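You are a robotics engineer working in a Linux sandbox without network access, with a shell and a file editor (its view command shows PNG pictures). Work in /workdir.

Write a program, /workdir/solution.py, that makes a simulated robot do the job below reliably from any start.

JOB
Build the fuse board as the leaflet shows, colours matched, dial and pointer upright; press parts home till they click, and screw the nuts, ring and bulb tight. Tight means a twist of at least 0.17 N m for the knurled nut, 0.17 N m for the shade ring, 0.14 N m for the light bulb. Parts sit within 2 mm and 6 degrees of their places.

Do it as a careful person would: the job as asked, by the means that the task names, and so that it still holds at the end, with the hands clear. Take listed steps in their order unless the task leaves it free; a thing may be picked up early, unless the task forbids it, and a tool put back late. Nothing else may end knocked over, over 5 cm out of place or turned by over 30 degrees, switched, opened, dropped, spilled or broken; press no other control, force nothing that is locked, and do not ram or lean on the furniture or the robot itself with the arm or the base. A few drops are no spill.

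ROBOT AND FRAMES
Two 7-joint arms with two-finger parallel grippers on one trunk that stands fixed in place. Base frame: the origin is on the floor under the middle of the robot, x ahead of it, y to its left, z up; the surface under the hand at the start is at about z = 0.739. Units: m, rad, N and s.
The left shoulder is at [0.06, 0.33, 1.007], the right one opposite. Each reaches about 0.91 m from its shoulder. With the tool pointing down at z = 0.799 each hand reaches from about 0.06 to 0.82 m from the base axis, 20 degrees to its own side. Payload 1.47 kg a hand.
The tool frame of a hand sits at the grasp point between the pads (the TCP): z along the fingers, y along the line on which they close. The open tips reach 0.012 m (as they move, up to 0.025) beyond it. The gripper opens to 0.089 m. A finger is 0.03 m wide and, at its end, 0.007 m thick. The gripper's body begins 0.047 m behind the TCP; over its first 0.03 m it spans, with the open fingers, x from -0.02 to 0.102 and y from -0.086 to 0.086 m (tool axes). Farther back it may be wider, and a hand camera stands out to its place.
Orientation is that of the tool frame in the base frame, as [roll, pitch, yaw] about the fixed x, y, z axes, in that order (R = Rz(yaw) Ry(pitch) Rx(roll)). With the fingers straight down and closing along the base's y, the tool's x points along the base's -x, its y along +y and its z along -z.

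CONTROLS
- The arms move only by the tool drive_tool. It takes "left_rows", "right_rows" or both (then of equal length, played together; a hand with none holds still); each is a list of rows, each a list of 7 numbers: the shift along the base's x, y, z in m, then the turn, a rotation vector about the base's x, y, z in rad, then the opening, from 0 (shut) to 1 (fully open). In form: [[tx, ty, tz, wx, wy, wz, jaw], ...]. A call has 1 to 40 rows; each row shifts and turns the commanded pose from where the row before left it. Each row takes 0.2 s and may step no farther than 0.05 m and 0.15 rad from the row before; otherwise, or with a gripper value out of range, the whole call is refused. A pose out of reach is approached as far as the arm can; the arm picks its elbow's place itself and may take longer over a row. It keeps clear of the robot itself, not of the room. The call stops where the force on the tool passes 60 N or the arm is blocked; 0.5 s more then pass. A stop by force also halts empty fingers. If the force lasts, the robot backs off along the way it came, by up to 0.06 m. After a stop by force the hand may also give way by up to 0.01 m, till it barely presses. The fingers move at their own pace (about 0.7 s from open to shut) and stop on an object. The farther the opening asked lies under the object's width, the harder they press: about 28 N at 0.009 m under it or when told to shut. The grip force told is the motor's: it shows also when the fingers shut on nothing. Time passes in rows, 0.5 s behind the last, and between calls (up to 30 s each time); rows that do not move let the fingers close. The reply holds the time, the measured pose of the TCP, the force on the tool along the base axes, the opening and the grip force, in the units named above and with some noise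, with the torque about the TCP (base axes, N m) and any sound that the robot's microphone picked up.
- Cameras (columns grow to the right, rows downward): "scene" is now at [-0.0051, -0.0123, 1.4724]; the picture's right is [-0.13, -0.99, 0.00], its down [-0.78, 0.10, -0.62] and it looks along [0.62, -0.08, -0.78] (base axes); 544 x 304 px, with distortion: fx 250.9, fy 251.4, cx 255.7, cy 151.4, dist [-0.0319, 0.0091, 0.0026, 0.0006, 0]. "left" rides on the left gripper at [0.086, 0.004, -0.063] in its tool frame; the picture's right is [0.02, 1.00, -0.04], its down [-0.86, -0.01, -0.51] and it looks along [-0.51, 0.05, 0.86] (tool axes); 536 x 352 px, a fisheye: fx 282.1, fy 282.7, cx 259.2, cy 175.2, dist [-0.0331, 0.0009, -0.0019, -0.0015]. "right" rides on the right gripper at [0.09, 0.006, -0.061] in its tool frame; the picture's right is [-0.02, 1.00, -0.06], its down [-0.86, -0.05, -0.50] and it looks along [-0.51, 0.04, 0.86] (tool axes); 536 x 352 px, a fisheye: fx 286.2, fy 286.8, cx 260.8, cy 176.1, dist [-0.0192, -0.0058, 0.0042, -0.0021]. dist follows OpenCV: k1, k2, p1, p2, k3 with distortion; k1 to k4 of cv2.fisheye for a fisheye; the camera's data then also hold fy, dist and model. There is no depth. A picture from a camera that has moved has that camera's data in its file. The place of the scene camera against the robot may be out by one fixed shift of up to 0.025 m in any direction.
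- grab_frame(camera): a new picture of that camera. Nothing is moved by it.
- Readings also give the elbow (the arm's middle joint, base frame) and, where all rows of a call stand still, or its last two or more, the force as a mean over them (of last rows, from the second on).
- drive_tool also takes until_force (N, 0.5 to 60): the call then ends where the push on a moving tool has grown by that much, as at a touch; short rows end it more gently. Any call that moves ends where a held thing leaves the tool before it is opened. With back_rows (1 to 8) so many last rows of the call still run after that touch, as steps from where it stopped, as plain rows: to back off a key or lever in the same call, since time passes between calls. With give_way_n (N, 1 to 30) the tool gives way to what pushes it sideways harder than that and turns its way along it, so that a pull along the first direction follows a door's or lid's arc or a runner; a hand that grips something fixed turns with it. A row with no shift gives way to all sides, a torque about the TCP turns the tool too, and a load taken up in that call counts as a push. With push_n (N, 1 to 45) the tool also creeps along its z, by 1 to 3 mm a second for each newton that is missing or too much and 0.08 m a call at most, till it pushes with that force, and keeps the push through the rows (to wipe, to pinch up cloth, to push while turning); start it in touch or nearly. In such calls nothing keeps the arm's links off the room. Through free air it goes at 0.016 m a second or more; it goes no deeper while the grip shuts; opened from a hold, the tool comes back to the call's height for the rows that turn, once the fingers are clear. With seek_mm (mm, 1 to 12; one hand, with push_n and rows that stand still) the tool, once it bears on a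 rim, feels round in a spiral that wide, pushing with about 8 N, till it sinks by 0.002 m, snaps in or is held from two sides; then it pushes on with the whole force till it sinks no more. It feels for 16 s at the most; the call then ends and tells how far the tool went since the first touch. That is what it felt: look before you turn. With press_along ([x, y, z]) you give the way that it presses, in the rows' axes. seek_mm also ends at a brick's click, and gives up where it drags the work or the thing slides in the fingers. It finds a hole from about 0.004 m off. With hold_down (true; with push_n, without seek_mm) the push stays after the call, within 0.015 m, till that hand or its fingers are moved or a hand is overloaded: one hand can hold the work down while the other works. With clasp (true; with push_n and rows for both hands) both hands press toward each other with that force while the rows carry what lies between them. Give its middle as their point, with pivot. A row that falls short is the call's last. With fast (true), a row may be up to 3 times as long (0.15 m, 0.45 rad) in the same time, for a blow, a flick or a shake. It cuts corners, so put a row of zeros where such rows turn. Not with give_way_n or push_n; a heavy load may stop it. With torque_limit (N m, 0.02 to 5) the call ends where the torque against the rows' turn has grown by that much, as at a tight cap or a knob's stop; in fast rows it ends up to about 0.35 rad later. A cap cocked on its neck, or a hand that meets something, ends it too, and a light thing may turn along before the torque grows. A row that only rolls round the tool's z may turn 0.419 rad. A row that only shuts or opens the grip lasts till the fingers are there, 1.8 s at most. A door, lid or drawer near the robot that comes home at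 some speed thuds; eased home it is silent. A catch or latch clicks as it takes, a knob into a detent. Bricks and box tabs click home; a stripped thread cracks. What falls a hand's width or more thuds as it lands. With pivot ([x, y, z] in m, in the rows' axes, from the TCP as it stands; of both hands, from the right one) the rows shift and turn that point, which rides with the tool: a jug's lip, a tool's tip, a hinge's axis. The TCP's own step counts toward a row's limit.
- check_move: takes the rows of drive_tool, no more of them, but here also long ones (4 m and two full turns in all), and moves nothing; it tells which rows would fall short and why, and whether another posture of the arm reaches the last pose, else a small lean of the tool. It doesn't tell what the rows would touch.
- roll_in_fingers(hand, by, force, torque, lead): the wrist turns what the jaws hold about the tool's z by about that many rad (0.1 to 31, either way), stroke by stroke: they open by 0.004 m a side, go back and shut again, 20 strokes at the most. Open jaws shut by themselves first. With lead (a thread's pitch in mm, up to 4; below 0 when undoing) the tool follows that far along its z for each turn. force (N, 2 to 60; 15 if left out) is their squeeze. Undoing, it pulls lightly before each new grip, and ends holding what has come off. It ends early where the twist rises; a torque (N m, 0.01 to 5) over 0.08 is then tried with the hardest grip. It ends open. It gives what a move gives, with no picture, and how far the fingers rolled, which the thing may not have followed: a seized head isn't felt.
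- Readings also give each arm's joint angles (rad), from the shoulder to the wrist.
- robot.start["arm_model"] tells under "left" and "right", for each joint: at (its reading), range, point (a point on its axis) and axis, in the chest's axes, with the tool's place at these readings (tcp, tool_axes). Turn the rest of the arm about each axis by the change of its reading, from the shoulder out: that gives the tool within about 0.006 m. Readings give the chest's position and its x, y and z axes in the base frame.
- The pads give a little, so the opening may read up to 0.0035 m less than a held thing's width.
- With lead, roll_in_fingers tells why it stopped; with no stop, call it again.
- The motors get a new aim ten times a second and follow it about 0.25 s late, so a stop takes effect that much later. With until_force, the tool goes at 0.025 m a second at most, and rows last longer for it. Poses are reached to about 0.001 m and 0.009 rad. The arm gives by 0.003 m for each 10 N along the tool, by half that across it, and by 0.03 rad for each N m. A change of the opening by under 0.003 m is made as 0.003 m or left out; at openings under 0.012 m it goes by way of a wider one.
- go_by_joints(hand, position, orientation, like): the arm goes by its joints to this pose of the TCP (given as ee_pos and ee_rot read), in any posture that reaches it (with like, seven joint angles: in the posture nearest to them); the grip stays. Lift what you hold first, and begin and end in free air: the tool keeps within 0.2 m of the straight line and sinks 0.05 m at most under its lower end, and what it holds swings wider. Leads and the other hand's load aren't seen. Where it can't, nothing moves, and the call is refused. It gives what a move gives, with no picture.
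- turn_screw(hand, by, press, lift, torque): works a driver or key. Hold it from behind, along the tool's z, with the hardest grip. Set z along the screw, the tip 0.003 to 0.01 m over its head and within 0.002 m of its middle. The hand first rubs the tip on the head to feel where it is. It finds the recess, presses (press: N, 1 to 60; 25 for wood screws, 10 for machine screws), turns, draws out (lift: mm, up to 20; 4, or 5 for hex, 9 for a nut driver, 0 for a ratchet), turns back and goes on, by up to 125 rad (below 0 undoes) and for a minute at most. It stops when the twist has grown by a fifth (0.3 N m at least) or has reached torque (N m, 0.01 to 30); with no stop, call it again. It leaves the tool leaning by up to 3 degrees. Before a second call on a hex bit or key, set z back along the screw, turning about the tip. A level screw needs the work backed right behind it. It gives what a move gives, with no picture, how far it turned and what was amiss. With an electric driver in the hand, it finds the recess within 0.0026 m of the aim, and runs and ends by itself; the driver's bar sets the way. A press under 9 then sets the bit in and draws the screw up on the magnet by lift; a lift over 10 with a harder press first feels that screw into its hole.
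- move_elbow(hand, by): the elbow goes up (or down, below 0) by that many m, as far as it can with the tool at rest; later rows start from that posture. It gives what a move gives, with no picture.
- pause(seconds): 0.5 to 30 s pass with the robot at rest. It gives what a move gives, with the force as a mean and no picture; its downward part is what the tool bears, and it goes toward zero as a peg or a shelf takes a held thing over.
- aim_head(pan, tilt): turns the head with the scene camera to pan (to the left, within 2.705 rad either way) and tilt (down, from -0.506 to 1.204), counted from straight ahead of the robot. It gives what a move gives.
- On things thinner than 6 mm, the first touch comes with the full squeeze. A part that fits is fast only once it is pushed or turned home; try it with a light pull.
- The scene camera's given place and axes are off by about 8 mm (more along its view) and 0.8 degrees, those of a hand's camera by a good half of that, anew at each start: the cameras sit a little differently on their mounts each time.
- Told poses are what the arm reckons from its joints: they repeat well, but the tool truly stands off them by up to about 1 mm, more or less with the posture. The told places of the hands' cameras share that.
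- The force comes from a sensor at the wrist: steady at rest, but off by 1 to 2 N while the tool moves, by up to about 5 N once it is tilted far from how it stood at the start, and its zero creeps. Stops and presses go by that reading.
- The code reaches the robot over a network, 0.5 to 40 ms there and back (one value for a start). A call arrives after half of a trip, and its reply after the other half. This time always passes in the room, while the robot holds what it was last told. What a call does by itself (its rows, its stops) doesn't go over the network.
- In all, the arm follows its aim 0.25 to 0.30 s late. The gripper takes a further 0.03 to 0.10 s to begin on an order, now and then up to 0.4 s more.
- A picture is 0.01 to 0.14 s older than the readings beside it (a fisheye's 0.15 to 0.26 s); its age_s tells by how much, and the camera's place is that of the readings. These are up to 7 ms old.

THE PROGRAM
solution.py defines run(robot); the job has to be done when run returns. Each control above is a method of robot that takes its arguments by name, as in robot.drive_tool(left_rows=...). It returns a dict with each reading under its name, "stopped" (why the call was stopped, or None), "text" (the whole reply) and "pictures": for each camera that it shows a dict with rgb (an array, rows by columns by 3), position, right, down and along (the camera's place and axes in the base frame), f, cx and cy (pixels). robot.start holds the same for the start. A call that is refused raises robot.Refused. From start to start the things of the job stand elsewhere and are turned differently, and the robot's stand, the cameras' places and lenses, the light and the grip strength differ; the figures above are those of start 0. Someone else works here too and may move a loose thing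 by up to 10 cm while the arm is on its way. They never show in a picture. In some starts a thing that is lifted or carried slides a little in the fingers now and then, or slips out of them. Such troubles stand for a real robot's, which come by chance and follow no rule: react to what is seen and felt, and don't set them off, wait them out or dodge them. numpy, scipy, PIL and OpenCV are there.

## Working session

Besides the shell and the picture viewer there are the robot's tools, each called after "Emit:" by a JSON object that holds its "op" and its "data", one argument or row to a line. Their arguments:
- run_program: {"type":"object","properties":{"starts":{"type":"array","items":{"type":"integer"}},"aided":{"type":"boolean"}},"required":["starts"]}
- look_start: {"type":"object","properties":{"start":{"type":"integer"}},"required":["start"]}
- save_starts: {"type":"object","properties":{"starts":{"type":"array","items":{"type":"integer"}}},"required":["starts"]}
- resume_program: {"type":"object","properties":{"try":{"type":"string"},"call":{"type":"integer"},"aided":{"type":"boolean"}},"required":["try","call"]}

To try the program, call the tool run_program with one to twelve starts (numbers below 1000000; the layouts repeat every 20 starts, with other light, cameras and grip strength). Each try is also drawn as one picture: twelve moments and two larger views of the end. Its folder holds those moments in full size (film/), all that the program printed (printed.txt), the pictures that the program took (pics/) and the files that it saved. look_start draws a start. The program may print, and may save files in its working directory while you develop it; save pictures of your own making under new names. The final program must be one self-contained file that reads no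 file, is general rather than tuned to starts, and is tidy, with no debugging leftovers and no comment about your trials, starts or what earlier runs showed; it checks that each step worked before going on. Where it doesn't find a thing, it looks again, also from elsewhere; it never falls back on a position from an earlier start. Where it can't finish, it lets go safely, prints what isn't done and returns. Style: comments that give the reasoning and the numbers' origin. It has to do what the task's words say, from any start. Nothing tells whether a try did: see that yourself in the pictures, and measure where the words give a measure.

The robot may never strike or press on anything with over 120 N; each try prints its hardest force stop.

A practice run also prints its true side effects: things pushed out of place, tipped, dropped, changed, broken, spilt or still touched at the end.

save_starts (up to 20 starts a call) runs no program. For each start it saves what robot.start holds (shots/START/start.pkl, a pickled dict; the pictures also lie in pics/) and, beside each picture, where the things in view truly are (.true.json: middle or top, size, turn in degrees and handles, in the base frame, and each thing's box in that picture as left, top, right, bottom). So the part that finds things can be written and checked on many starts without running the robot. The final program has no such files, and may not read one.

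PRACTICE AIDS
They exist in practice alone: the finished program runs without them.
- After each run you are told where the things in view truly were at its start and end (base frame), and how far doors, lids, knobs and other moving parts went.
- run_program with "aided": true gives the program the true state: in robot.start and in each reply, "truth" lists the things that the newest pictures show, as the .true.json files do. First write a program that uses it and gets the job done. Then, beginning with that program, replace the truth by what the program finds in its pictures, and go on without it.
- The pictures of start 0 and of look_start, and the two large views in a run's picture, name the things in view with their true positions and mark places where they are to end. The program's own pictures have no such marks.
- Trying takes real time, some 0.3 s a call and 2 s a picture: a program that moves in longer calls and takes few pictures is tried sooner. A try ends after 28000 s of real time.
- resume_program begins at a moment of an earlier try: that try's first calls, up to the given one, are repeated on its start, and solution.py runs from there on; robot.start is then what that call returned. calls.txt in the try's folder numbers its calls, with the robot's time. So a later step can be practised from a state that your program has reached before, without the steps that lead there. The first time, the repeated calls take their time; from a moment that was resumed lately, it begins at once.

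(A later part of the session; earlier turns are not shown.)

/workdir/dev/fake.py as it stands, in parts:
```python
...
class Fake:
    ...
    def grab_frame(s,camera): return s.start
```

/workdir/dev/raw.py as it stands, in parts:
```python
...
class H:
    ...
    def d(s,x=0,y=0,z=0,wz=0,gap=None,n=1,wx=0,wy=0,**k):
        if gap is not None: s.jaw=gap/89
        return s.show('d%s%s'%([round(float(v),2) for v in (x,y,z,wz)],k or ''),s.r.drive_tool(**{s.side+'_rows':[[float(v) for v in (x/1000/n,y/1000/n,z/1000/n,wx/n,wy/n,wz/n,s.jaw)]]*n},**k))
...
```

```bash
cd /workdir && sed -n '1475,1530p;1672,1722p' runs/030_start22/printed.txt | cut -c1-150 | sed 's/drive //'; grep -n "heard:.*pop" -B6 -A4 runs/030_start22/printed.txt | head -14 | cut -c1-150
```

```text
    confirm knurled nut 0.67 [0.76 0.64 0.95] rivals [('0.68', 0), ('0.60', 90), ('0.57', 179)] moved [-0.8  0.2] TRUE-est(tool) [-0.8 -0.4  0.2] tilt
    plan 0.52 right lean 0>0 w24.6 o36.6 True [ 0.6509 -0.0564  0.8351] None
1512.6 r d=[-1.3, 0.3, -0.3] [595.9, -289.6, 854.2] F [-0.5, -0.5, -0.3] g36.7 
1515.6 r until_force=4 d=[0.0, 0.5, -59.9] [595.9, -289.1, 794.0] F [-0.4, -0.4, -0.1] g36.7 
1518.1 r until_force=4 d=[0.0, 0.0, -19.7] [595.8, -289.3, 773.8] F [-0.4, -0.4, -0.1] g36.7 
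1519.3 r d=[0.0, 0.0, 0.0] [595.9, -289.3, 774.1] F [-0.3, -0.4, 0.2] g24.8 
1520.0 r d=[0.0, 0.0, 0.0] [595.9, -289.3, 774.1] F [-0.2, -0.3, 0.3] g24.8 
    picture 143 real 1496 cpu 119
    in hand [0.54 0.39 0.22 0.11 0.15] px 1.0 TRUE-est(tool) [-1.2  0.4  0.5] tilt 0 yaw -94.0/20
1521.4 r d=[0.0, 0.0, 80.0] [594.6, -289.4, 853.6] F [-0.2, -0.4, -1.0] g24.8 
1523.2 r go_by [651.2, -57.0, 914.7] F [-0.8, -0.2, -0.7] g24.8 
1524.0 r d=[0.0, 0.0, 0.0] [651.0, -56.0, 915.5] F [-0.6, -0.3, -0.6] g24.8 
    picture 144 real 1501 cpu 119
    in hand [1.06 0.92 0.51 0.66 0.23] px 0.5 
    board moved [-0.5 -0.5] -0.14 agree 0.69
1525.2 r d=[-30.6, -13.4, -41.7] [620.1, -70.1, 874.0] F [-0.5, -0.3, -0.7] g24.8 
1526.9 r until_force=4 d=[0.3, 0.7, -26.2] [620.2, -69.5, 847.1] F [-0.3, -0.1, -0.5] g24.8 
1528.3 r until_force=4 d=[0.2, 0.1, -7.3] [620.6, -69.2, 844.4] F [-0.2, -0.3, 0.0] g24.8 stopped in row 4 (right hand): FORCE
    gauge 0.6
1529.5 r d=[0.0, 0.0, 0.0] [620.6, -69.2, 844.4] F [-0.2, -0.5, 0.0] g24.8 
1530.4 r d=[0.0, 0.0, 12.0] [620.2, -69.3, 856.6] F [-0.4, -0.4, -0.6] g24.8 
1531.4 r d=[29.9, 12.1, -1.0] [650.0, -56.7, 855.1] F [-0.7, -0.5, -0.8] g24.8 
1532.2 r d=[0.1, -0.5, 0.5] [650.4, -57.3, 855.7] F [-0.7, -0.2, -0.8] g24.8 
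1532.9 r d=[-0.3, 0.1, -0.1] [649.9, -57.9, 855.6] F [-0.5, -0.5, -0.8] g24.8 
1533.9 r until_force=4 d=[0.2, 0.7, -8.0] [649.9, -57.7, 847.5] F [-0.2, -0.5, -0.7] g24.8 
1535.3 r until_force=4 d=[0.2, 0.5, -12.3] [649.5, -56.5, 842.4] F [-0.4, -0.4, -0.5] g24.8 stopped in row 5 (right hand): FORCE
1536.2 r d=[-1.7, -0.8, -4.1] [649.4, -56.6, 842.4] F [0.1, 0.6, 4.2] g24.8 
1537.2 r d=[-0.3, 0.3, -1.3] [649.4, -56.6, 842.4] F [-0.7, 0.2, 5.7] g24.8 
1538.1 r d=[1.3, 0.0, 0.0] [649.5, -56.6, 842.4] F [-3.5, -0.7, 6.7] g24.8 
1539.1 r d=[-0.6, 1.3, 0.0] [649.5, -56.5, 842.4] F [-3.9, -1.9, 6.9] g24.8 
1540.0 r d=[-1.5, 0.1, 0.0] [649.4, -56.5, 842.4] F [0.4, -1.4, 5.7] g24.8 
1541.0 r d=[-1.0, -1.4, 0.0] [649.3, -56.6, 842.3] F [3.5, 1.4, 4.3] g24.8 
1541.9 r d=[0.8, -1.7, 0.0] [649.3, -56.6, 842.3] F [1.7, 1.9, 4.6] g24.8 
1542.8 r d=[2.0, -0.1, 0.0] [649.4, -56.6, 842.3] F [-3.2, 1.5, 6.0] g24.8 
1543.8 r d=[1.2, 1.8, 0.0] [649.5, -56.6, 842.3] F [-6.1, -1.5, 7.4] g24.8 
1544.7 r d=[-1.0, 2.1, 0.0] [649.5, -56.5, 842.3] F [-4.7, -3.0, 7.3] g24.8 
1545.7 r d=[-2.5, 0.1, 0.0] [649.4, -56.5, 842.3] F [0.3, -1.6, 5.8] g24.8 
1546.6 r d=[-1.4, -2.2, 0.0] [649.3, -56.6, 842.2] F [5.2, 1.0, 3.5] g24.8 
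1547.6 r d=[1.3, -2.5, 0.0] [649.3, -56.7, 842.2] F [4.1, 3.8, 4.0] g24.8 
1548.5 r d=[3.0, -0.1, 0.0] [649.4, -56.7, 842.2] F [-3.0, 2.5, 5.5] g24.8 
1549.4 r d=[1.7, 2.6, 0.0] [649.6, -56.6, 842.1] F [-8.8, -2.2, 8.6] g24.8 
1550.4 r d=[-1.5, 2.9, 0.0] [649.6, -56.5, 842.1] F [-5.4, -4.4, 7.9] g24.8 
1551.3 r d=[-3.4, 0.1, 0.0] [649.4, -56.5, 842.0] F [1.9, -1.9, 5.2] g24.8 
1552.3 r d=[-1.9, -3.1, 0.0] [649.2, -56.6, 841.9] F [7.6, 1.8, 3.0] g24.8 
1553.2 r d=[1.8, -3.3, 0.0] [648.9, -57.1, 842.0] F [5.5, 5.6, 1.9] g24.8 
1554.2 r d=[3.9, -0.1, 0.0] [649.2, -57.1, 842.0] F [-4.5, 2.5, 5.0] g24.8 
1555.1 r d=[-2.0, 3.5, 0.0] [649.2, -57.0, 842.0] F [-1.1, 0.4, 4.3] g24.8 
1555.8 r d=[0.8, 0.8, 2.6] [649.2, -57.0, 842.0] F [-2.2, -0.9, 2.5] g24.8 
1556.6 r d=[-0.0, 0.1, 1.6] [649.2, -57.0, 842.0] F [-1.0, -0.2, 0.1] g24.8 
1557.8 r until_force=4 d=[0.9, -0.2, -6.8] [649.3, -57.0, 841.9] F [-1.4, -0.4, -0.1] g24.8 stopped in row 3 (right hand): FORCE
    worked from 7.2 to 6.7
    insert left 6.7 of 8.4
1558.9 r d=[0.0, 0.0, 0.0] [649.3, -57.0, 841.9] F [-1.1, -0.6, -0.1] g24.8 
1559.8 r d=[0.0, 0.0, 0.0] [649.3, -57.0, 842.0] F [-0.4, -0.6, -0.3] g30.8 
1623.2 r roll_ by=31 torque=0.23 lead=1.75 [649.6, -57.2, 840.0] F [-0.5, -0.9, 0.1] g37.6  fingers rolled: 20.071 strokes: 7
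    SCREW went 2.0 None
1854.3 r d=[0.0, 0.0, 0.0] [740.1, -168.9, 774.6] F [-0.5, -1.3, -0.1] g24.5 
1855.0 r d=[0.0, 0.0, 0.0] [740.1, -168.9, 774.6] F [-0.5, -1.0, -0.1] g24.5 
    picture 150 real 2099 cpu 125
    in hand [0.58 0.43 0.29 0.12 0.2 ] px 0.7 TRUE-est(tool) [-0.  -0.5 -0.5] tilt 2 yaw 145.0/129
1856.4 r d=[0.0, 0.0, 80.0] [739.3, -168.8, 854.6] F [-0.3, -0.9, -1.2] g24.5 
1859.2 r go_by [589.9, -81.6, 916.0] F [0.1, -1.2, -0.5] g24.5 
1859.9 r d=[0.0, 0.0, 0.0] [589.6, -81.8, 915.2] F [-0.3, -1.1, -0.9] g24.5 
    picture 151 real 2105 cpu 125
    in hand [1.08 0.93 0.61 0.68 0.3 ] px 0.8 
    board moved [-1.9 -1.3] -0.51 agree 0.69
1861.2 r d=[27.4, 11.6, -40.9] [617.3, -70.4, 874.1] F [-0.3, -0.9, -1.1] g24.5 
1863.0 r until_force=4 d=[-0.3, 0.2, -25.8] [617.0, -70.1, 848.3] F [-0.3, -0.8, -0.9] g24.5 
1864.5 r until_force=4 d=[0.0, -0.1, -8.0] [617.8, -69.7, 845.1] F [-0.4, -0.9, -0.1] g24.5 stopped in row 4 (right hand): FORCE
    gauge 0.8
1865.6 r d=[0.0, 0.0, 0.0] [617.8, -69.6, 845.1] F [-0.2, -1.2, -0.2] g24.5 
1866.4 r d=[0.0, 0.0, 12.0] [616.6, -69.9, 856.6] F [-0.4, -1.0, -0.9] g24.5 
1867.3 r d=[-29.4, -12.2, -0.3] [588.3, -82.0, 856.0] F [-0.2, -0.7, -0.9] g24.5 
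1868.1 r d=[-1.1, -0.1, 0.3] [586.8, -82.6, 856.6] F [-0.3, -0.9, -1.1] g24.5 
1868.8 r d=[0.4, 0.5, -0.3] [586.9, -82.5, 856.9] F [-0.2, -1.2, -0.8] g24.5 
1869.7 r until_force=4 d=[0.3, 0.4, -8.6] [587.0, -81.5, 847.6] F [0.0, -0.6, -0.6] g24.5 
1871.1 r until_force=4 d=[0.2, -0.6, -11.7] [587.4, -82.0, 843.4] F [-0.3, -1.2, -0.3] g24.5 stopped in row 4 (right hand): FORCE
1872.0 r d=[-1.7, -0.8, -4.1] [587.3, -82.1, 843.4] F [-1.0, -0.9, 5.1] g24.5 
1873.0 r d=[1.3, 0.0, 0.0] [587.4, -82.1, 843.4] F [-3.0, -1.4, 5.8] g24.5 
1873.9 r d=[-0.6, 1.3, 0.0] [587.4, -82.0, 843.4] F [-3.8, -3.1, 6.3] g24.5 
1874.9 r d=[-1.5, 0.1, 0.0] [587.3, -82.0, 843.4] F [0.5, -2.6, 4.9] g24.5 
1875.8 r d=[-1.0, -1.4, 0.0] [587.2, -82.1, 843.4] F [2.8, -1.1, 3.8] g24.5 
1876.7 r d=[0.8, -1.7, 0.0] [587.2, -82.1, 843.3] F [1.3, 0.9, 3.9] g24.5 
1877.7 r d=[2.0, -0.1, 0.0] [587.3, -82.1, 843.3] F [-2.9, -0.3, 5.5] g24.5 
1878.6 r d=[1.2, 1.8, 0.0] [587.4, -82.1, 843.3] F [-5.2, -2.1, 6.6] g24.5 
1879.6 r d=[-1.0, 2.1, 0.0] [587.4, -82.0, 843.3] F [-4.0, -4.0, 6.7] g24.5 
1880.5 r d=[-2.5, 0.1, 0.0] [587.3, -82.0, 843.3] F [0.3, -4.1, 5.4] g24.5 
1881.5 r d=[-1.4, -2.2, 0.0] [587.2, -82.1, 843.3] F [4.9, -0.4, 2.7] g24.5 
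1882.4 r d=[1.3, -2.5, 0.0] [587.2, -82.2, 843.3] F [3.7, 2.8, 2.6] g24.5 
1883.3 r d=[3.0, -0.1, 0.0] [587.3, -82.2, 843.3] F [-2.9, 0.9, 5.0] g24.5 
1884.3 r d=[1.7, 2.6, 0.0] [587.5, -82.0, 843.2] F [-7.9, -3.0, 7.7] g24.5 
1885.2 r d=[-1.5, 2.9, 0.0] [587.5, -82.0, 843.2] F [-6.8, -6.0, 7.6] g24.5 
1886.2 r d=[-3.4, 0.1, 0.0] [587.3, -82.0, 843.2] F [2.5, -3.3, 4.2] g24.5 
1887.1 r d=[-1.9, -3.1, 0.0] [587.1, -82.1, 843.2] F [7.2, 0.2, 1.8] g24.5 
1888.0 r d=[1.8, -3.3, 0.0] [587.1, -82.2, 843.2] F [4.2, 3.9, 2.2] g24.5 
1889.0 r d=[3.9, -0.1, 0.0] [587.2, -82.1, 843.2] F [-2.8, 2.0, 5.0] g24.5 
1889.9 r d=[-2.0, 3.5, 0.0] [587.2, -82.1, 843.2] F [-1.5, -1.2, 4.9] g24.5 
1890.7 r d=[0.7, 0.5, 2.9] [587.2, -82.0, 843.2] F [1.6, -0.8, 1.2] g24.5 
1891.7 r until_force=4 d=[0.0, -0.1, -7.3] [587.3, -82.0, 843.2] F [1.0, -0.9, 0.3] g24.5 stopped in row 3 (right hand): FORCE
    worked from 7.5 to 7.3
    insert left 7.3 of 8.4
1892.9 r d=[0.0, 0.0, 0.0] [587.3, -82.0, 843.2] F [0.2, -1.0, 0.0] g24.5 
1895.0 r d=[0.0, 0.0, 72.7] [586.8, -82.2, 915.6] F [0.0, -0.7, -1.0] g24.5 
1897.8 r go_by [741.0, -167.0, 853.4] F [-0.1, -0.5, -0.9] g24.5 
1901.3 r until_force=4 d=[-0.5, -0.7, -71.1] [740.6, -167.2, 784.0] F [0.0, -0.9, -0.9] g24.5 
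1903.2 r until_force=4 d=[-0.1, -0.5, -13.7] [740.6, -168.2, 775.4] F [0.1, -1.1, -0.3] g24.5 stopped in row 7 (right hand): FORCE
    set down at 1.1
901-    picture 76 real 899 cpu 43
902-    confirm fuse carrier 0.50 [0.99 0.44 0.55] rivals [('0.53', 179), ('0.53', 76), ('0.53', 102)] moved [-0.4  0.7] TRUE-est(tool) [ 2.2  0.5 -6.
903-    plan 6.56 left lean 39>38 w39.1 o89.0 False [0.3638 0.0503 0.7744] ('red', array([0., 0., 0.]))
904- 913.0 l drive d=[7.9, 11.5, 1.5] [601.8, 164.9, 893.5] F [0.0, -0.3, 0.1] g88.7 
905- 915.9 l drive until_force=4 d=[-0.2, 0.3, -59.2] [601.8, 164.9, 834.2] F [0.2, 0.0, 0.1] g88.7 
906- 918.5 l drive until_force=4 d=[-0.2, 0.3, -19.9] [602.1, 164.8, 814.2] F [0.2, 0.0, 0.1] g88.7 
907: 920.3 l drive d=[0.0, 0.0, 0.0] [603.8, 168.9, 819.0] F [0.7, 5.7, 8.7] g34.4  heard: pop
908- 922.4 l drive d=[0.0, 0.0, 0.0] [603.5, 170.7, 820.1] F [0.1, 0.2, -0.1] g88.7  heard: snap
909-fuse carrier: the grip is askew; trying again
910- 923.8 l drive d=[0.0, 0.0, 78.3] [601.6, 165.3, 893.2] F [0.3, 0.0, -0.3] g88.7 
911- 924.5 l drive d=[0.0, 0.0, 5.2] [601.5, 165.4, 897.5] F [0.3, 0.1, -0.2] g88.7 
--
2523-2867.5 r drive d=[0.0, 0.0, 71.7] [665.0, -62.8, 938.0] F [0.2, -1.3, -0.9] g51.1 
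2524-2868.4 r drive d=[0.0, 0.0, 0.0] [664.9, -62.8, 938.0] F [0.1, -1.3, -1.0] g88.7 
```

```bash
cd /workdir && sed -n '1621,1647p;1828,1852p' runs/030_start22/printed.txt | cut -c1-110 | sed 's/drive //' | awk 'NR%2==1'; for d in runs/030_*; do awk -v d=$d '/=====/{s=$0} s~/nut/ && /gauge/{g=$2} s~/nut/ && /worked from/{w=w" "$3} s~/nut/ && /insert left/{printf "%s g %s w%s left %s of %s | ", substr(d,15), g, w, $3, $5; w=""} s~/nut/ && /SCREW went/{printf "went %s; ", $3} END{print ""}' $d/printed.txt; done
```

```text
1802.0 r until_force=4 d=[0.1, -0.3, -8.2] [590.1, -82.4, 847.1] F [-0.6, -1.2, -0.6] g24.5 
1804.5 r d=[-1.7, -0.8, -4.1] [590.3, -82.1, 843.0] F [1.6, -0.1, 4.5] g24.5 
1806.4 r d=[1.3, 0.0, 0.0] [590.4, -82.1, 842.9] F [-4.7, -3.2, 8.2] g24.5 
1808.3 r d=[-1.5, 0.1, 0.0] [590.3, -82.0, 842.9] F [-0.6, -3.2, 7.0] g24.5 
1810.2 r d=[0.8, -1.7, 0.0] [590.3, -82.1, 842.9] F [0.7, 0.6, 5.6] g24.5 
1812.0 r d=[1.2, 1.8, 0.0] [590.5, -82.0, 842.9] F [-6.6, -2.4, 8.4] g24.5 
1813.9 r d=[-2.5, 0.1, 0.0] [590.5, -81.9, 842.8] F [-1.0, -4.5, 6.9] g24.5 
1815.8 r d=[1.3, -2.5, 0.0] [590.3, -82.1, 842.8] F [3.5, 2.8, 4.5] g24.5 
1817.7 r d=[1.7, 2.6, 0.0] [590.6, -82.0, 842.7] F [-8.9, -3.0, 9.3] g24.5 
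1819.6 r d=[-3.4, 0.1, 0.0] [590.5, -81.9, 842.7] F [1.2, -4.7, 6.2] g24.5 
1821.5 r d=[1.8, -3.3, 0.0] [590.3, -82.2, 842.7] F [5.8, 4.7, 3.3] g24.5 
1823.3 r d=[-2.0, 3.5, 0.0] [590.4, -82.1, 842.6] F [-2.5, -1.1, 6.9] g24.5 
1824.8 r d=[0.6, 0.3, 1.3] [590.5, -82.0, 842.6] F [-0.5, -1.1, 0.1] g24.5 
    worked from 8.4 to 8.0
2006.5 r until_force=4 d=[0.2, -0.2, -12.5] [579.3, -85.8, 843.6] F [0.1, -0.5, -0.6] g24.8 stopped in r
2008.4 r d=[1.3, 0.0, 0.0] [579.2, -85.9, 843.6] F [-0.2, -0.1, 5.2] g24.8 
2010.3 r d=[-1.5, 0.1, 0.0] [579.1, -85.9, 843.6] F [3.5, -1.5, 4.2] g24.8 
2012.2 r d=[0.8, -1.7, 0.0] [579.0, -86.0, 843.6] F [4.4, 2.1, 3.0] g24.8 
2014.1 r d=[1.2, 1.8, 0.0] [579.2, -85.9, 843.6] F [-2.3, -0.9, 6.1] g24.8 
2016.0 r d=[-2.5, 0.1, 0.0] [579.0, -85.9, 843.6] F [3.2, -1.5, 4.5] g24.8 
2017.8 r d=[1.3, -2.5, 0.0] [578.8, -86.1, 843.6] F [6.6, 3.7, 1.8] g24.8 
2019.7 r d=[1.7, 2.6, 0.0] [579.2, -85.9, 843.5] F [-4.6, -1.7, 6.7] g24.8 
2021.6 r d=[-3.4, 0.1, 0.0] [579.0, -85.9, 843.5] F [2.9, -2.7, 4.5] g24.8 
2023.5 r d=[1.8, -3.3, 0.0] [578.2, -86.5, 843.4] F [4.6, 3.3, 2.5] g24.5 
2025.4 r d=[-2.0, 3.5, 0.0] [578.4, -86.5, 843.3] F [0.0, -0.3, 5.4] g24.5 
2027.2 r until_force=4 d=[0.7, 0.4, -8.4] [578.5, -86.4, 843.4] F [0.4, -0.6, -0.3] g24.5 stopped in row
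21 g 0.5 w 7.2 left 7.5 of 8.4 | 21 g 4.3 w 20.5 left 20.4 of 8.4 | 21 g 4.7 w 21.0 left 21.0 of 8.4 | 21 g 4.3 w 20.8 left 20.7 of 8.4 | 21 g 4.0 w 16.0 left 15.8 of 8.4 | 
22 g 0.6 w 7.2 left 6.7 of 8.4 | went 2.0; went 2.4; went 1.3; 22 g -0.0 w 8.4 left 8.0 of 8.4 | 22 g 0.8 w 7.5 left 7.3 of 8.4 | 22 g 1.0 w 7.5 left 7.3 of 8.4 | 22 g 0.3 w 8.7 left 8.5 of 8.4 | 22 g 1.6 w 7.0 left 7.0 of 8.4 | went 2.9; went 1.6; went 0.5; 
23 g 0.5 w 6.5 left 6.5 of 8.7 | went 1.8; went 1.2; 23 g 2.5 w 6.3 left 6.3 of 8.7 | went 2.0; went 1.8; went 0.3; 
24 g 0.5 w 6.9 left 6.9 of 8.5 | went 2.4; went 2.3; went 0.7; 24 g 0.8 w 6.9 left 6.9 of 8.5 | went 2.9; went 2.7; went 0.6; 
26 g 0.3 w 5.7 left 5.7 of 7.9 | went 2.4; went 1.4; 26 g 0.5 w 5.6 left 5.6 of 7.9 | went 1.6; went 1.3; 
27 g 0.9 w 7.0 left 7.0 of 9.0 | went 4.0; went 3.0; went -0.1; 27 g 0.5 w 7.3 left 7.3 of 9.0 | went 3.2; went 2.8; went 1.4; 
28 g 0.3 w 6.0 left 6.0 of 8.5 | went 4.1; went 1.0; 28 g 0.9 w 8.1 5.2 left 4.8 of 8.5 | went 3.7; went 0.0; went 0.0; 
30 g 0.1 w 5.4 left 5.3 of 7.7 | went 2.9; went 2.1; 30 g 0.9 w 5.5 left 5.5 of 7.7 | went 3.2; went 2.8; 
31 g -0.2 w 6.6 left 6.6 of 8.5 | went 2.5; went 1.9; 31 g 0.1 w 5.7 left 5.7 of 8.5 | went 2.8; went 2.1; 
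32 g 1.1 w 6.8 left 6.6 of 7.9 | went 2.5; went 1.9; 32 g 0.2 w 6.1 left 6.1 of 7.9 | went 2.0; went 1.0; 
```

```bash
cd /workdir && cat dev/raw.py; cat solution.py | tail -30; grep -n " 1871\.\| 1803\.\| 2006\." runs/030_start22/calls.txt | cut -c1-120; cat src/d_kin.py | head -30
```

```text
import numpy as np
PLAIN = ('clock', 'left_', 'right_', 'chest', 'head pan', 'left joints', 'right joints', 'stops so far', 'stopped', 'hardest press')
class H:
    def __init__(s,robot,side,jaw): s.r,s.side,s.jaw,s.loud,s.n=robot,side,jaw,True,0; s.show('start',robot.start)
    def show(s,tag,rep):
        s.rep=rep; n=s.side; s.p=np.array(rep[n+'_ee_pos'])*1000; s.F=np.array(rep[n+'_ft_force']); s.T=np.array(rep[n+'_torque']); s.text=rep.get('text','')
        heard=' '.join(l for l in s.text.split('\n') if l.startswith('heard')); s.n+=heard.count('snap')-heard.count('pop')
        if s.loud or heard: print('%.1f'%rep['clock'],tag,s.p.round(1).tolist(),'F',rep[n+'_ft_force'],'T',rep[n+'_torque'],'g%.1f'%(rep[n+'_finger_gap']*1000),(rep.get('stopped') or '')[-40:],*[l for l in s.text.split('\n') if not l.startswith(PLAIN)],flush=True)
        return rep
    def d(s,x=0,y=0,z=0,wz=0,gap=None,n=1,wx=0,wy=0,**k):
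        if gap is not None: s.jaw=gap/89
        return s.show('d%s%s'%([round(float(v),2) for v in (x,y,z,wz)],k or ''),s.r.drive_tool(**{s.side+'_rows':[[float(v) for v in (x/1000/n,y/1000/n,z/1000/n,wx/n,wy/n,wz/n,s.jaw)]]*n},**k))
    def to(s,p,**k):
        for _ in range(2): v=np.array(p)-s.p; s.d(*v,n=int(np.linalg.norm(v)/20)+1,**k)
    def now(s,tag): l,s.loud=s.loud,True; n=s.n; s.show(tag,s.rep); s.loud=l; s.n=n
    def roll(s,**k):
        s.show('roll%s'%k,s.r.roll_in_fingers(hand=s.side,**k)); s.jaw=s.rep[s.side+'_finger_gap']/.089; return s.rep
        if gap is not None: s.jaw=gap/89
        return s.show('d%s%s'%([round(float(v),2) for v in (x,y,z,wz)],k or ''),s.r.drive_tool(**{s.side+'_rows':[[float(v) for v in (x/1000/n,y/1000/n,z/1000/n,wx/n,wy/n,wz/n,s.jaw)]]*n},**k))
    def to(s,p,**k):
        for _ in range(2): v=np.array(p)-s.p; s.d(*v,n=int(np.linalg.norm(v)/20)+1,**k)
    def now(s,tag): l,s.loud=s.loud,True; n=s.n; s.show(tag,s.rep); s.loud=l; s.n=n
    def roll(s,**k):
        s.show('roll%s'%k,s.r.roll_in_fingers(hand=s.side,**k)); s.jaw=s.rep[s.side+'_finger_gap']/.089; return s.rep
from scipy.spatial.transform import Rotation as R
def run(robot):
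    h=H(robot,'left',0.59); h.loud=False
    p0=h.p.copy(); A=R.from_euler('xyz',h.rep['left_ee_rot']).as_matrix(); x,y=A[:,0],A[:,1]; F0,T0=h.F,h.T
    def pop():
        n=h.n; h.d(gap=0)
        for a in (0.03,-0.06,0.09,-0.12):
            h.d(wx=x[0]*a,wy=x[1]*a,z=2,pivot=[0,0,-.03]); h.now('tilt'); h.d(wx=-x[0]*a,wy=-x[1]*a,z=-2,pivot=[0,0,-.03])
            if h.n<n: break
        return h.n<n
    def updown(tag):
        h.d(z=20,n=4); h.d(n=5); h.now(tag+' up')
        for k in range(10): h.d(z=-2); h.now('down') if k>5 else 0
        k=0
        while h.n<0 and k<8: h.d(x=-2,y=.5,z=-5); k+=1; h.now('press')
        h.d(x=2*k,y=-.5*k,z=5*k,n=4); h.d(gap=52); h.d(n=4); h.now(tag+' open %d'%h.n)
    print(pop()); updown('by ring')
    if h.n==0: print(pop()); h.d(gap=52)
    h.d(z=14.5); h.d(gap=0); h.now('neck')
    if h.n<0: updown('by neck')
    if h.n<0:
        h.d(gap=0); h.d(z=100,n=5); h.d(x=-80,n=4); h.d(n=40); h.d(x=80,n=4); h.d(z=-80,n=5); h.d(z=-20,n=20); updown('far')
    print('\n'*2500)
1186:1186 1803.5 s drive_tool
1243:1243 1871.1 s drive_tool
1354:1354 2006.5 s drive_tool


# ---------------------------------------------------------------------------------------------
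# The arms' geometry. The link lengths are those of robot.start["arm_model"] with all joints at
# zero; the left arm counts every other joint the opposite way.

SHOULDER = {'left': np.array([0.06, 0.33, 1.0069]), 'right': np.array([0.06, -0.33, 1.0069])}
JOINT_SIGN = {'left': np.array([-1, 1, -1, 1, -1, 1, -1]), 'right': np.ones(7)}
JOINT_LOW = np.array([-3.054, -2.024, -3.054, -0.052, -3.054, -1.658, -3.054])
JOINT_HIGH = np.array([3.054, 2.059, 3.054, 3.159, 3.054, 3.106, 3.054])
UPPER_ARM, FOREARM = np.array([0.0525, 0, 0.293]), np.array([-0.0775, 0, 0.3425])
WRIST_TO_TCP = np.array([-0.076, 0, 0.2469])
LONGEST_STRETCH = 0.646     # shoulder to wrist; 0.649 is dead straight


def hinge(axis, angles):
    """A stack of turns about y (axis 1) or z (axis 2)."""
    i, j = (axis + 1) % 3, (axis + 2) % 3
    T = np.tile(np.eye(4), (len(angles), 1, 1))
    T[:, i, i] = T[:, j, j] = np.cos(angles)
    T[:, j, i], T[:, i, j] = np.sin(angles), -np.sin(angles)
    return T


def link_frames(side, joints):
    """Frames of the elbow, the wrist and the tool for each row of joint angles."""
    q = (np.atleast_2d(joints) * JOINT_SIGN[side]).T
    elbow = (pose(SHOULDER[side]) @ hinge(2, q[0]) @ hinge(1, q[1]) @ hinge(2, q[2])
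             @ pose(UPPER_ARM) @ hinge(1, q[3]))
    wrist = elbow @ pose(FOREARM) @ hinge(2, q[4]) @ hinge(1, q[5])
```

```bash
cd /workdir && cp dev/raw.py solution.py && cat >> solution.py <<'EOF'
def run(robot):
    h=H(robot,'right',0.0); print(h.rep['right_joint angles'])
    def tr():
        t=robot.grab_frame(camera='right').get('truth',[])
        for x in t:
            if 'nut' in x['name'] or 'link' in x['name']: print(x['name'],x['centre'],x['yaw'],x['tilt'])
    def pull():
        p=h.p.copy()
        for k in range(4):
            h.d(z=1.5,n=2)
            if h.F[2]<-3: break
        v=p-h.p; h.d(v[0],v[1],v[2]-4,n=5,until_force=4)
    tr(); pull()
    for k in range(4):
        h.d(-0.9,-0.4,-2,wz=-0.5,n=5); h.d(0.9,0.4,2); tr(); pull()
    print('\n'*2500)
EOF
```

```text
(no output)
```

Emit:
{"op": "resume_program", "data": {
  "try": "030_start22",
  "call": 1243,
  "aided": true
}}

```text
start 22: the program ran to its end; ended at 1899 s after 29 calls; force stops 0; side effects: fb nut2 is still touched; picture: runs/036_start22/film.png
truly, at the start (base frame, m): fuse board middle [0.629, 0.057, 0.773], turned -71.0 degrees; neutral block middle [0.457, -0.052, 0.747], turned 114.0 degrees; brass link middle [0.543, -0.188, 0.744], turned 124.0 degrees; red-marked fuse base middle [0.784, 0.225, 0.752], turned 0.0 degrees; red-marked fuse carrier middle [0.87, -0.226, 0.751], turned -93.0 degrees; pilot lamp middle [0.463, 0.3, 0.752], turned -7.0 degrees; blue-marked fuse base middle [0.705, 0.406, 0.752], turned -136.0 degrees; blue-marked fuse carrier middle [0.858, 0.414, 0.751], turned -69.0 degrees; pilot lamp middle [0.675, 0.545, 0.752], turned -48.0 degrees; yellow-marked fuse base middle [0.604, 0.336, 0.752], turned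 89.0 degrees; yellow-marked fuse carrier middle [0.66, -0.206, 0.751], turned 32.0 degrees; pilot lamp middle [0.573, 0.538, 0.752], turned -176.0 degrees; voltmeter middle [0.418, 0.128, 0.755], turned 117.0 degrees; selector knob middle [0.48, -0.428, 0.749], turned -119.0 degrees; cable bush middle [0.862, -0.299, 0.749], turned 149.0 degrees; cable bush middle [0.69, -0.139, 0.749], turned -80.0 degrees
truly, at the end (base frame, m): fuse board middle [0.613, 0.058, 0.773], turned -68.0 degrees; neutral block middle [0.616, -0.071, 0.788], turned 112.0 degrees; brass link middle [0.617, -0.071, 0.803], turned 112.0 degrees; red-marked fuse base middle [0.576, 0.102, 0.793], turned -68.0 degrees; red-marked fuse carrier middle [0.576, 0.102, 0.812], turned 112.0 degrees; pilot lamp middle [0.656, 0.134, 0.777], turned -130.0 degrees; blue-marked fuse base middle [0.596, 0.051, 0.793], turned -68.0 degrees; blue-marked fuse carrier middle [0.596, 0.051, 0.812], turned 112.0 degrees; pilot lamp middle [0.676, 0.083, 0.777], turned 161.0 degrees; yellow-marked fuse base middle [0.617, -0.001, 0.793], turned -68.0 degrees; yellow-marked fuse carrier middle [0.617, -0.001, 0.812], turned -68.0 degrees; pilot lamp middle [0.697, 0.032, 0.777], turned -38.0 degrees; voltmeter middle [0.62, 0.188, 0.775], turned -73.0 degrees; selector knob middle [0.532, 0.153, 0.79], turned -68.0 degrees; cable bush middle [0.543, -0.001, 0.777], turned 133.0 degrees; cable bush middle [0.522, 0.052, 0.777], turned -165.0 degrees
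```

```bash
cd /workdir && grep -v '^$' runs/036_start22/printed.txt | cut -c1-160
```

```text
1871.1 start [587.5, -81.7, 843.1] F [-0.3, -1.2, -0.3] T [0.17, -0.03, 0.02] g24.5 row's line, as far along as the tool got
[0.415, 0.51, 0.028, 1.714, -0.01, 0.922, -0.719]
brass link [0.617, -0.071, 0.803] 112.0 0
1872.0 d[0.0, 0.0, 1.5, 0.0] [587.5, -81.8, 845.2] F [-0.5, -0.7, -0.6] T [0.11, -0.08, 0.02] g24.5 
1873.0 d[0.0, 0.0, 1.5, 0.0] [588.0, -81.4, 846.5] F [-0.3, -0.8, -0.9] T [0.15, -0.06, 0.01] g24.5 
1873.9 d[0.0, 0.0, 1.5, 0.0] [587.7, -81.4, 848.2] F [-0.4, -0.9, -1.3] T [0.15, -0.08, 0.02] g24.5 
1874.9 d[0.0, 0.0, 1.5, 0.0] [587.5, -81.5, 850.1] F [-0.2, -1.1, -0.9] T [0.18, -0.05, 0.02] g24.5 
1876.3 d[0.0, -0.2, -11.0, 0.0]{'until_force': 4} [587.2, -81.9, 843.1] F [-0.3, -1.0, 0.0] T [0.14, -0.07, 0.01] g24.5 row's line, as far along as the tool got
1877.8 d[-0.9, -0.4, -2.0, -0.5] [587.6, -82.3, 843.0] F [1.1, -0.8, 2.6] T [0.14, 0.03, 0.03] g24.5 
1878.6 d[0.9, 0.4, 2.0, 0.0] [587.6, -82.3, 843.0] F [0.7, -0.6, 0.2] T [0.17, -0.04, 0.0] g24.5 
brass link [0.617, -0.071, 0.803] 112.0 0
1879.5 d[0.0, 0.0, 1.5, 0.0] [587.6, -82.3, 843.0] F [1.8, 0.2, -4.6] T [0.17, -0.09, 0.01] g24.5 
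1881.3 d[0.0, 0.0, -4.0, 0.0]{'until_force': 4} [587.6, -82.3, 843.0] F [-0.5, -0.9, -0.5] T [0.14, -0.03, 0.01] g24.5 row's line, as far along as the tool got
1882.8 d[-0.9, -0.4, -2.0, -0.5] [587.9, -83.0, 843.1] F [1.0, -2.4, 3.1] T [0.09, 0.01, 0.03] g24.5 
1883.6 d[0.9, 0.4, 2.0, 0.0] [588.0, -82.9, 843.1] F [0.5, -2.9, 0.7] T [0.11, -0.06, 0.01] g24.5 
brass link [0.617, -0.071, 0.803] 112.0 0
1884.5 d[0.0, 0.0, 1.5, 0.0] [587.9, -82.9, 843.1] F [2.0, -2.4, -2.8] T [0.11, -0.1, 0.01] g24.5 
1885.5 d[0.0, 0.0, 1.5, 0.0] [587.9, -82.9, 843.1] F [2.8, -2.2, -4.4] T [0.16, -0.14, 0.01] g24.5 
1887.0 d[0.1, 0.0, -4.0, 0.0]{'until_force': 4} [587.9, -82.9, 843.1] F [0.5, -3.4, 0.5] T [0.13, -0.03, 0.01] g24.5 
1888.6 d[-0.9, -0.4, -2.0, -0.5] [587.8, -83.5, 843.1] F [0.0, -4.5, 4.2] T [0.14, 0.04, 0.04] g24.5 
1889.3 d[0.9, 0.4, 2.0, 0.0] [587.8, -83.4, 843.1] F [-0.4, -3.7, 1.9] T [0.1, -0.03, 0.02] g24.5 
brass link [0.617, -0.071, 0.803] 112.0 0
1890.2 d[0.0, 0.0, 1.5, 0.0] [587.8, -83.4, 843.1] F [0.9, -4.5, -0.9] T [0.19, -0.06, 0.03] g24.5 
1891.2 d[0.0, 0.0, 1.5, 0.0] [587.8, -83.4, 843.1] F [2.5, -3.8, -4.3] T [0.22, -0.14, 0.04] g24.5 
1893.0 d[0.0, 0.0, -4.0, 0.0]{'until_force': 4} [587.8, -83.4, 843.1] F [0.2, -3.7, 0.2] T [0.14, -0.06, 0.03] g24.5 row's line, as far along as the tool got
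1894.5 d[-0.9, -0.4, -2.0, -0.5] [587.4, -84.0, 843.0] F [0.6, -4.9, 2.8] T [0.07, 0.01, 0.04] g24.5 
1895.2 d[0.9, 0.4, 2.0, 0.0] [587.4, -84.0, 843.0] F [0.2, -4.7, 0.4] T [0.1, -0.04, 0.02] g24.5 
brass link [0.617, -0.071, 0.803] 112.0 0
1896.2 d[0.0, 0.0, 1.5, 0.0] [587.4, -84.0, 843.0] F [1.9, -4.3, -2.9] T [0.18, -0.09, 0.02] g24.5 
1897.1 d[0.0, 0.0, 1.5, 0.0] [587.4, -84.0, 843.0] F [2.6, -3.7, -4.5] T [0.15, -0.11, 0.02] g24.5 
1898.8 d[0.0, 0.0, -4.0, 0.0]{'until_force': 4} [587.4, -83.9, 843.0] F [0.4, -3.6, 0.2] T [0.11, -0.05, 0.01] g24.5 row's line, as far along as the tool got
```

```bash
cd /workdir && cat dev/ed.py; cat src/h_find.py | sed -n 60,170p; grep -ho "DQ=\[[^]]*\]" runs/030_*/printed.txt | python3 -c "
import sys,numpy as np
v=np.array([np.abs(eval(l[3:])).max() for l in sys.stdin]); print(len(v), np.sort(v)[-25:])"; cat runs/030_*/printed.txt | grep -c go_by
```

```text
def sub(f,*pairs):
    f='/workdir/'+f; s=open(f).read()
    for a,b in zip(pairs[::2],pairs[1::2]):
        assert s.count(a)==1,(s.count(a),a)
        s=s.replace(a,b)
    open(f,'w').write(s)
def between(f,a,b,new):
    f='/workdir/'+f; s=open(f).read(); assert s.count(a)==1,(s.count(a),a); i=s.index(a); j=s.index(b,i+1) if b else len(s)
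    open(f,'w').write(s[:i]+new+s[j:])
            pixels = view.project(apply(T, points[paints == paint]))
            tones.append(sample(view.tones, pixels)[view.shows(pixels)] - self.panel.get(view.side, 0))
        return np.vstack(tones)

    def learn_panel(self, board, T, views):
        self.panel = {side: np.median(self.tones_of(board, T, [v for v in views if v.side == side], PANEL), 0)
                      for side in self.bench.wood}

    @staticmethod
    def tints(tones):
        """How far these tones, on the whole, depart from white towards each tint."""
        hue = unit((tones[:, :2] - TONES[WHITE][0][:2]).sum(0))
        return {c: hue @ unit(np.subtract(TONES[c][0], TONES[WHITE][0])[:2]) for c in (RED, YELLOW, BLUE)}

    def patch_colours(self, board, scale, views):
        """The colours of the three ways, from left to right; the board bears the leaflet's marks."""
        tints = []
        for x in WAYS:
            points = apply(board, np.array([(x + dx, PATCH_Y, PANEL_TOP) for dx in (-8, 0, 8)]) * scale * MM)
            tints.append(self.tints(np.vstack([sample(v.tones, v.project(points)) - self.panel[v.side]
                                               for v in self.best_views(points[1], views, (), 3)])))
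        return max(itertools.permutations(tints[0]), key=lambda order: sum(t[c] for t, c in zip(tints, order)))

    def paint_layers(self, tones, side, outside=True):
        """For each paint, and for the ground, how much these tones speak for it (0 to 1)."""
        wood = self.bench.wood[side].copy()
        # The light falls unevenly, so the wood's brightness is taken from among these tones.
        alike = np.linalg.norm((tones - wood)[..., :2], axis=-1) < 0.06
        wood[2] = np.median(np.r_[tones[alike & outside][:, 2], wood[2]])
        wood = likelihood(tones, wood, (0.03, 0.04, 0.17))
        p = {paint: likelihood(tones - self.panel[side], *TONES[paint]) for paint in TONES}
        p[TINT], p[ANY] = p[RED] + p[YELLOW] + p[BLUE], 3.0
        ground = wood + p[PANEL]
        return np.array([p[k] / (p[k] + (wood if k == PANEL else ground) + 3) for k in range(GROUND)]
                        + [ground / (ground + 3)], 'f4')

    def merit(self, shape, T, views, others=()):
        """How well the pictures agree with the shape at T (0 to 1): colours, edges, surroundings."""
        sums, totals = np.zeros(3), np.full(3, 1e-9)
        for view in views:
            points, areas, paints = shape.skin_seen(apply(inverse(T), view.eye))
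            pixels = view.project(apply(T, points))
            areas = areas * (view.shows(pixels) & ~view.hidden(apply(T, points), others)) / areas.sum()
            edges = view.project(view.outline(shape, T, others)[0])
            if len(edges) < 8:
                continue
            ring = around(edges, 2 + 2.5 * MM * view.focal[0] / np.linalg.norm(view.eye - T[:3, 3]))
            layers = self.paint_layers(sample(view.tones, np.vstack([pixels, ring])), view.side,
                                       np.arange(-len(pixels), 16) >= 0)
            painted = areas * (paints != ANY)
            sums += (painted @ layers[paints, np.arange(len(paints))], areas.sum() * view.agreement(shape, T, others),
                     view.shows(ring) @ layers[GROUND, -16:])
            totals += painted.sum(), areas.sum(), view.shows(ring).sum()
        self.terms = sums / totals  # DEV
        colours, edges, ground = sums / totals
        return (0.45 * colours + 0.55 * edges) * (0.4 + 0.6 * ground) * min(1, totals[1] / 0.3)

    @staticmethod
    def best_views(point, views, others, count):
        """The pictures that show this place nearest, steepest and least covered."""
        places = point + np.vstack([0.03 * circle(8), 0.012 * circle(8)])
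        worth = [np.mean(v.shows(v.project(places)) & ~v.hidden(places, others)) ** 3
                 * (v.eye[2] - point[2]) / np.linalg.norm(v.eye - point) ** 2.5 for v in views]
        return [views[i] for i in np.argsort(worth)[::-1][:count] if worth[i] > max(0.2, 0.4 * max(worth))]

    def scan(self, view, spot, wanted):
        """The best template of each (kind, rest) within 3 cm of a spot: (score, kind, rest, pose)."""
        sight = unit(view.eye - spot - AIM_HEIGHT * Z)
        facing, slant = turn(np.arctan2(sight[1], sight[0]) * Z), np.arccos(sight[2])
        axes = (facing @ turn(slant * Y))[:3, :2].T * PIXEL
        pixels = view.project(spot + AIM_HEIGHT * Z + np.moveaxis(np.mgrid[-69:70, -69:70], 0, -1) @ axes)
        rgb = cv2.GaussianBlur(sample(view.rgb, pixels).astype('f4'), (0, 0), 0.7)
        across, down = (cv2.Sobel(rgb, -1, i, 1 - i) / 4 for i in (1, 0))
        rises = np.array([np.linalg.norm(down * c - across * s, axis=2) for c, s, _ in circle(12)[:6]])
        rises *= (rises / (rises.max(0) + 1)) ** 4
        layers = np.vstack([self.paint_layers(sample(view.tones, pixels), view.side), rises / (rises + 14)])
        layers = (np.where(view.shows(pixels), layers, 0.35) * 255).astype('u1')
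        windows = np.lib.stride_tricks.sliding_window_view(layers, (39, 39), (1, 2))
        for kind, rest in wanted:
            poses, t = kind.looks(rest, round(slant / 0.2) * 0.2)
            scores = windows[t[..., 0], t[..., 1] + 50, t[..., 2] + 50].sum(1, dtype='u2')
            i, *place = np.unravel_index(scores.argmax(), scores.shape)
            shift = np.subtract(place, 19) @ axes
            yield scores.max() / 96 / 255, kind, rest, pose(spot + shift - sight * shift[2] / sight[2]) @ facing @ poses[i]

    def search(self, wanted, spots, views, others):
        """Sightings (merit, kind, tints, pose) of the wanted (kind, rest) near these spots, best first."""
        guesses = [guess for spot in spots for view in self.best_views(spot + AIM_HEIGHT * Z, views, others, 1)
                   for guess in self.scan(view, spot, wanted)]
        tried, sightings = {pair: [] for pair in wanted}, []
        for score, kind, rest, T in sorted(guesses, key=lambda g: -g[0]):
            before = tried[kind, rest]
            if score > 0.35 and len(before) < 10 and all(distance(T, U) > 0.01 for U in before):
                before.append(T)
                best = self.best_views(apply(T, kind.shape.middle), views, others, 3)
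                if best:
                    sightings.append(self.examine(kind, T, best, others))
        return sorted(sightings, key=lambda s: -s[0])

    def examine(self, kind, T, views, others):
        size = views[0].focal[0] * MM / np.linalg.norm(views[0].eye - T[:3, 3])
        T = fit(kind.shape, T, views, FLAT, np.maximum(2, size * np.array([3.5, 2.5, 2, 1.5, 1])), others)
        tints = self.tints(self.tones_of(kind.shape, T, views, TINT))
        return self.merit(kind.shape, T, views, others), kind, tints, T
60 [0.14 0.14 0.14 0.14 0.14 0.15 0.15 0.15 0.16 0.17 0.18 0.18 0.18 0.19
 0.2  0.2  0.22 0.22 0.22 0.22 0.23 0.31 0.48 1.36 2.04]
1731
```

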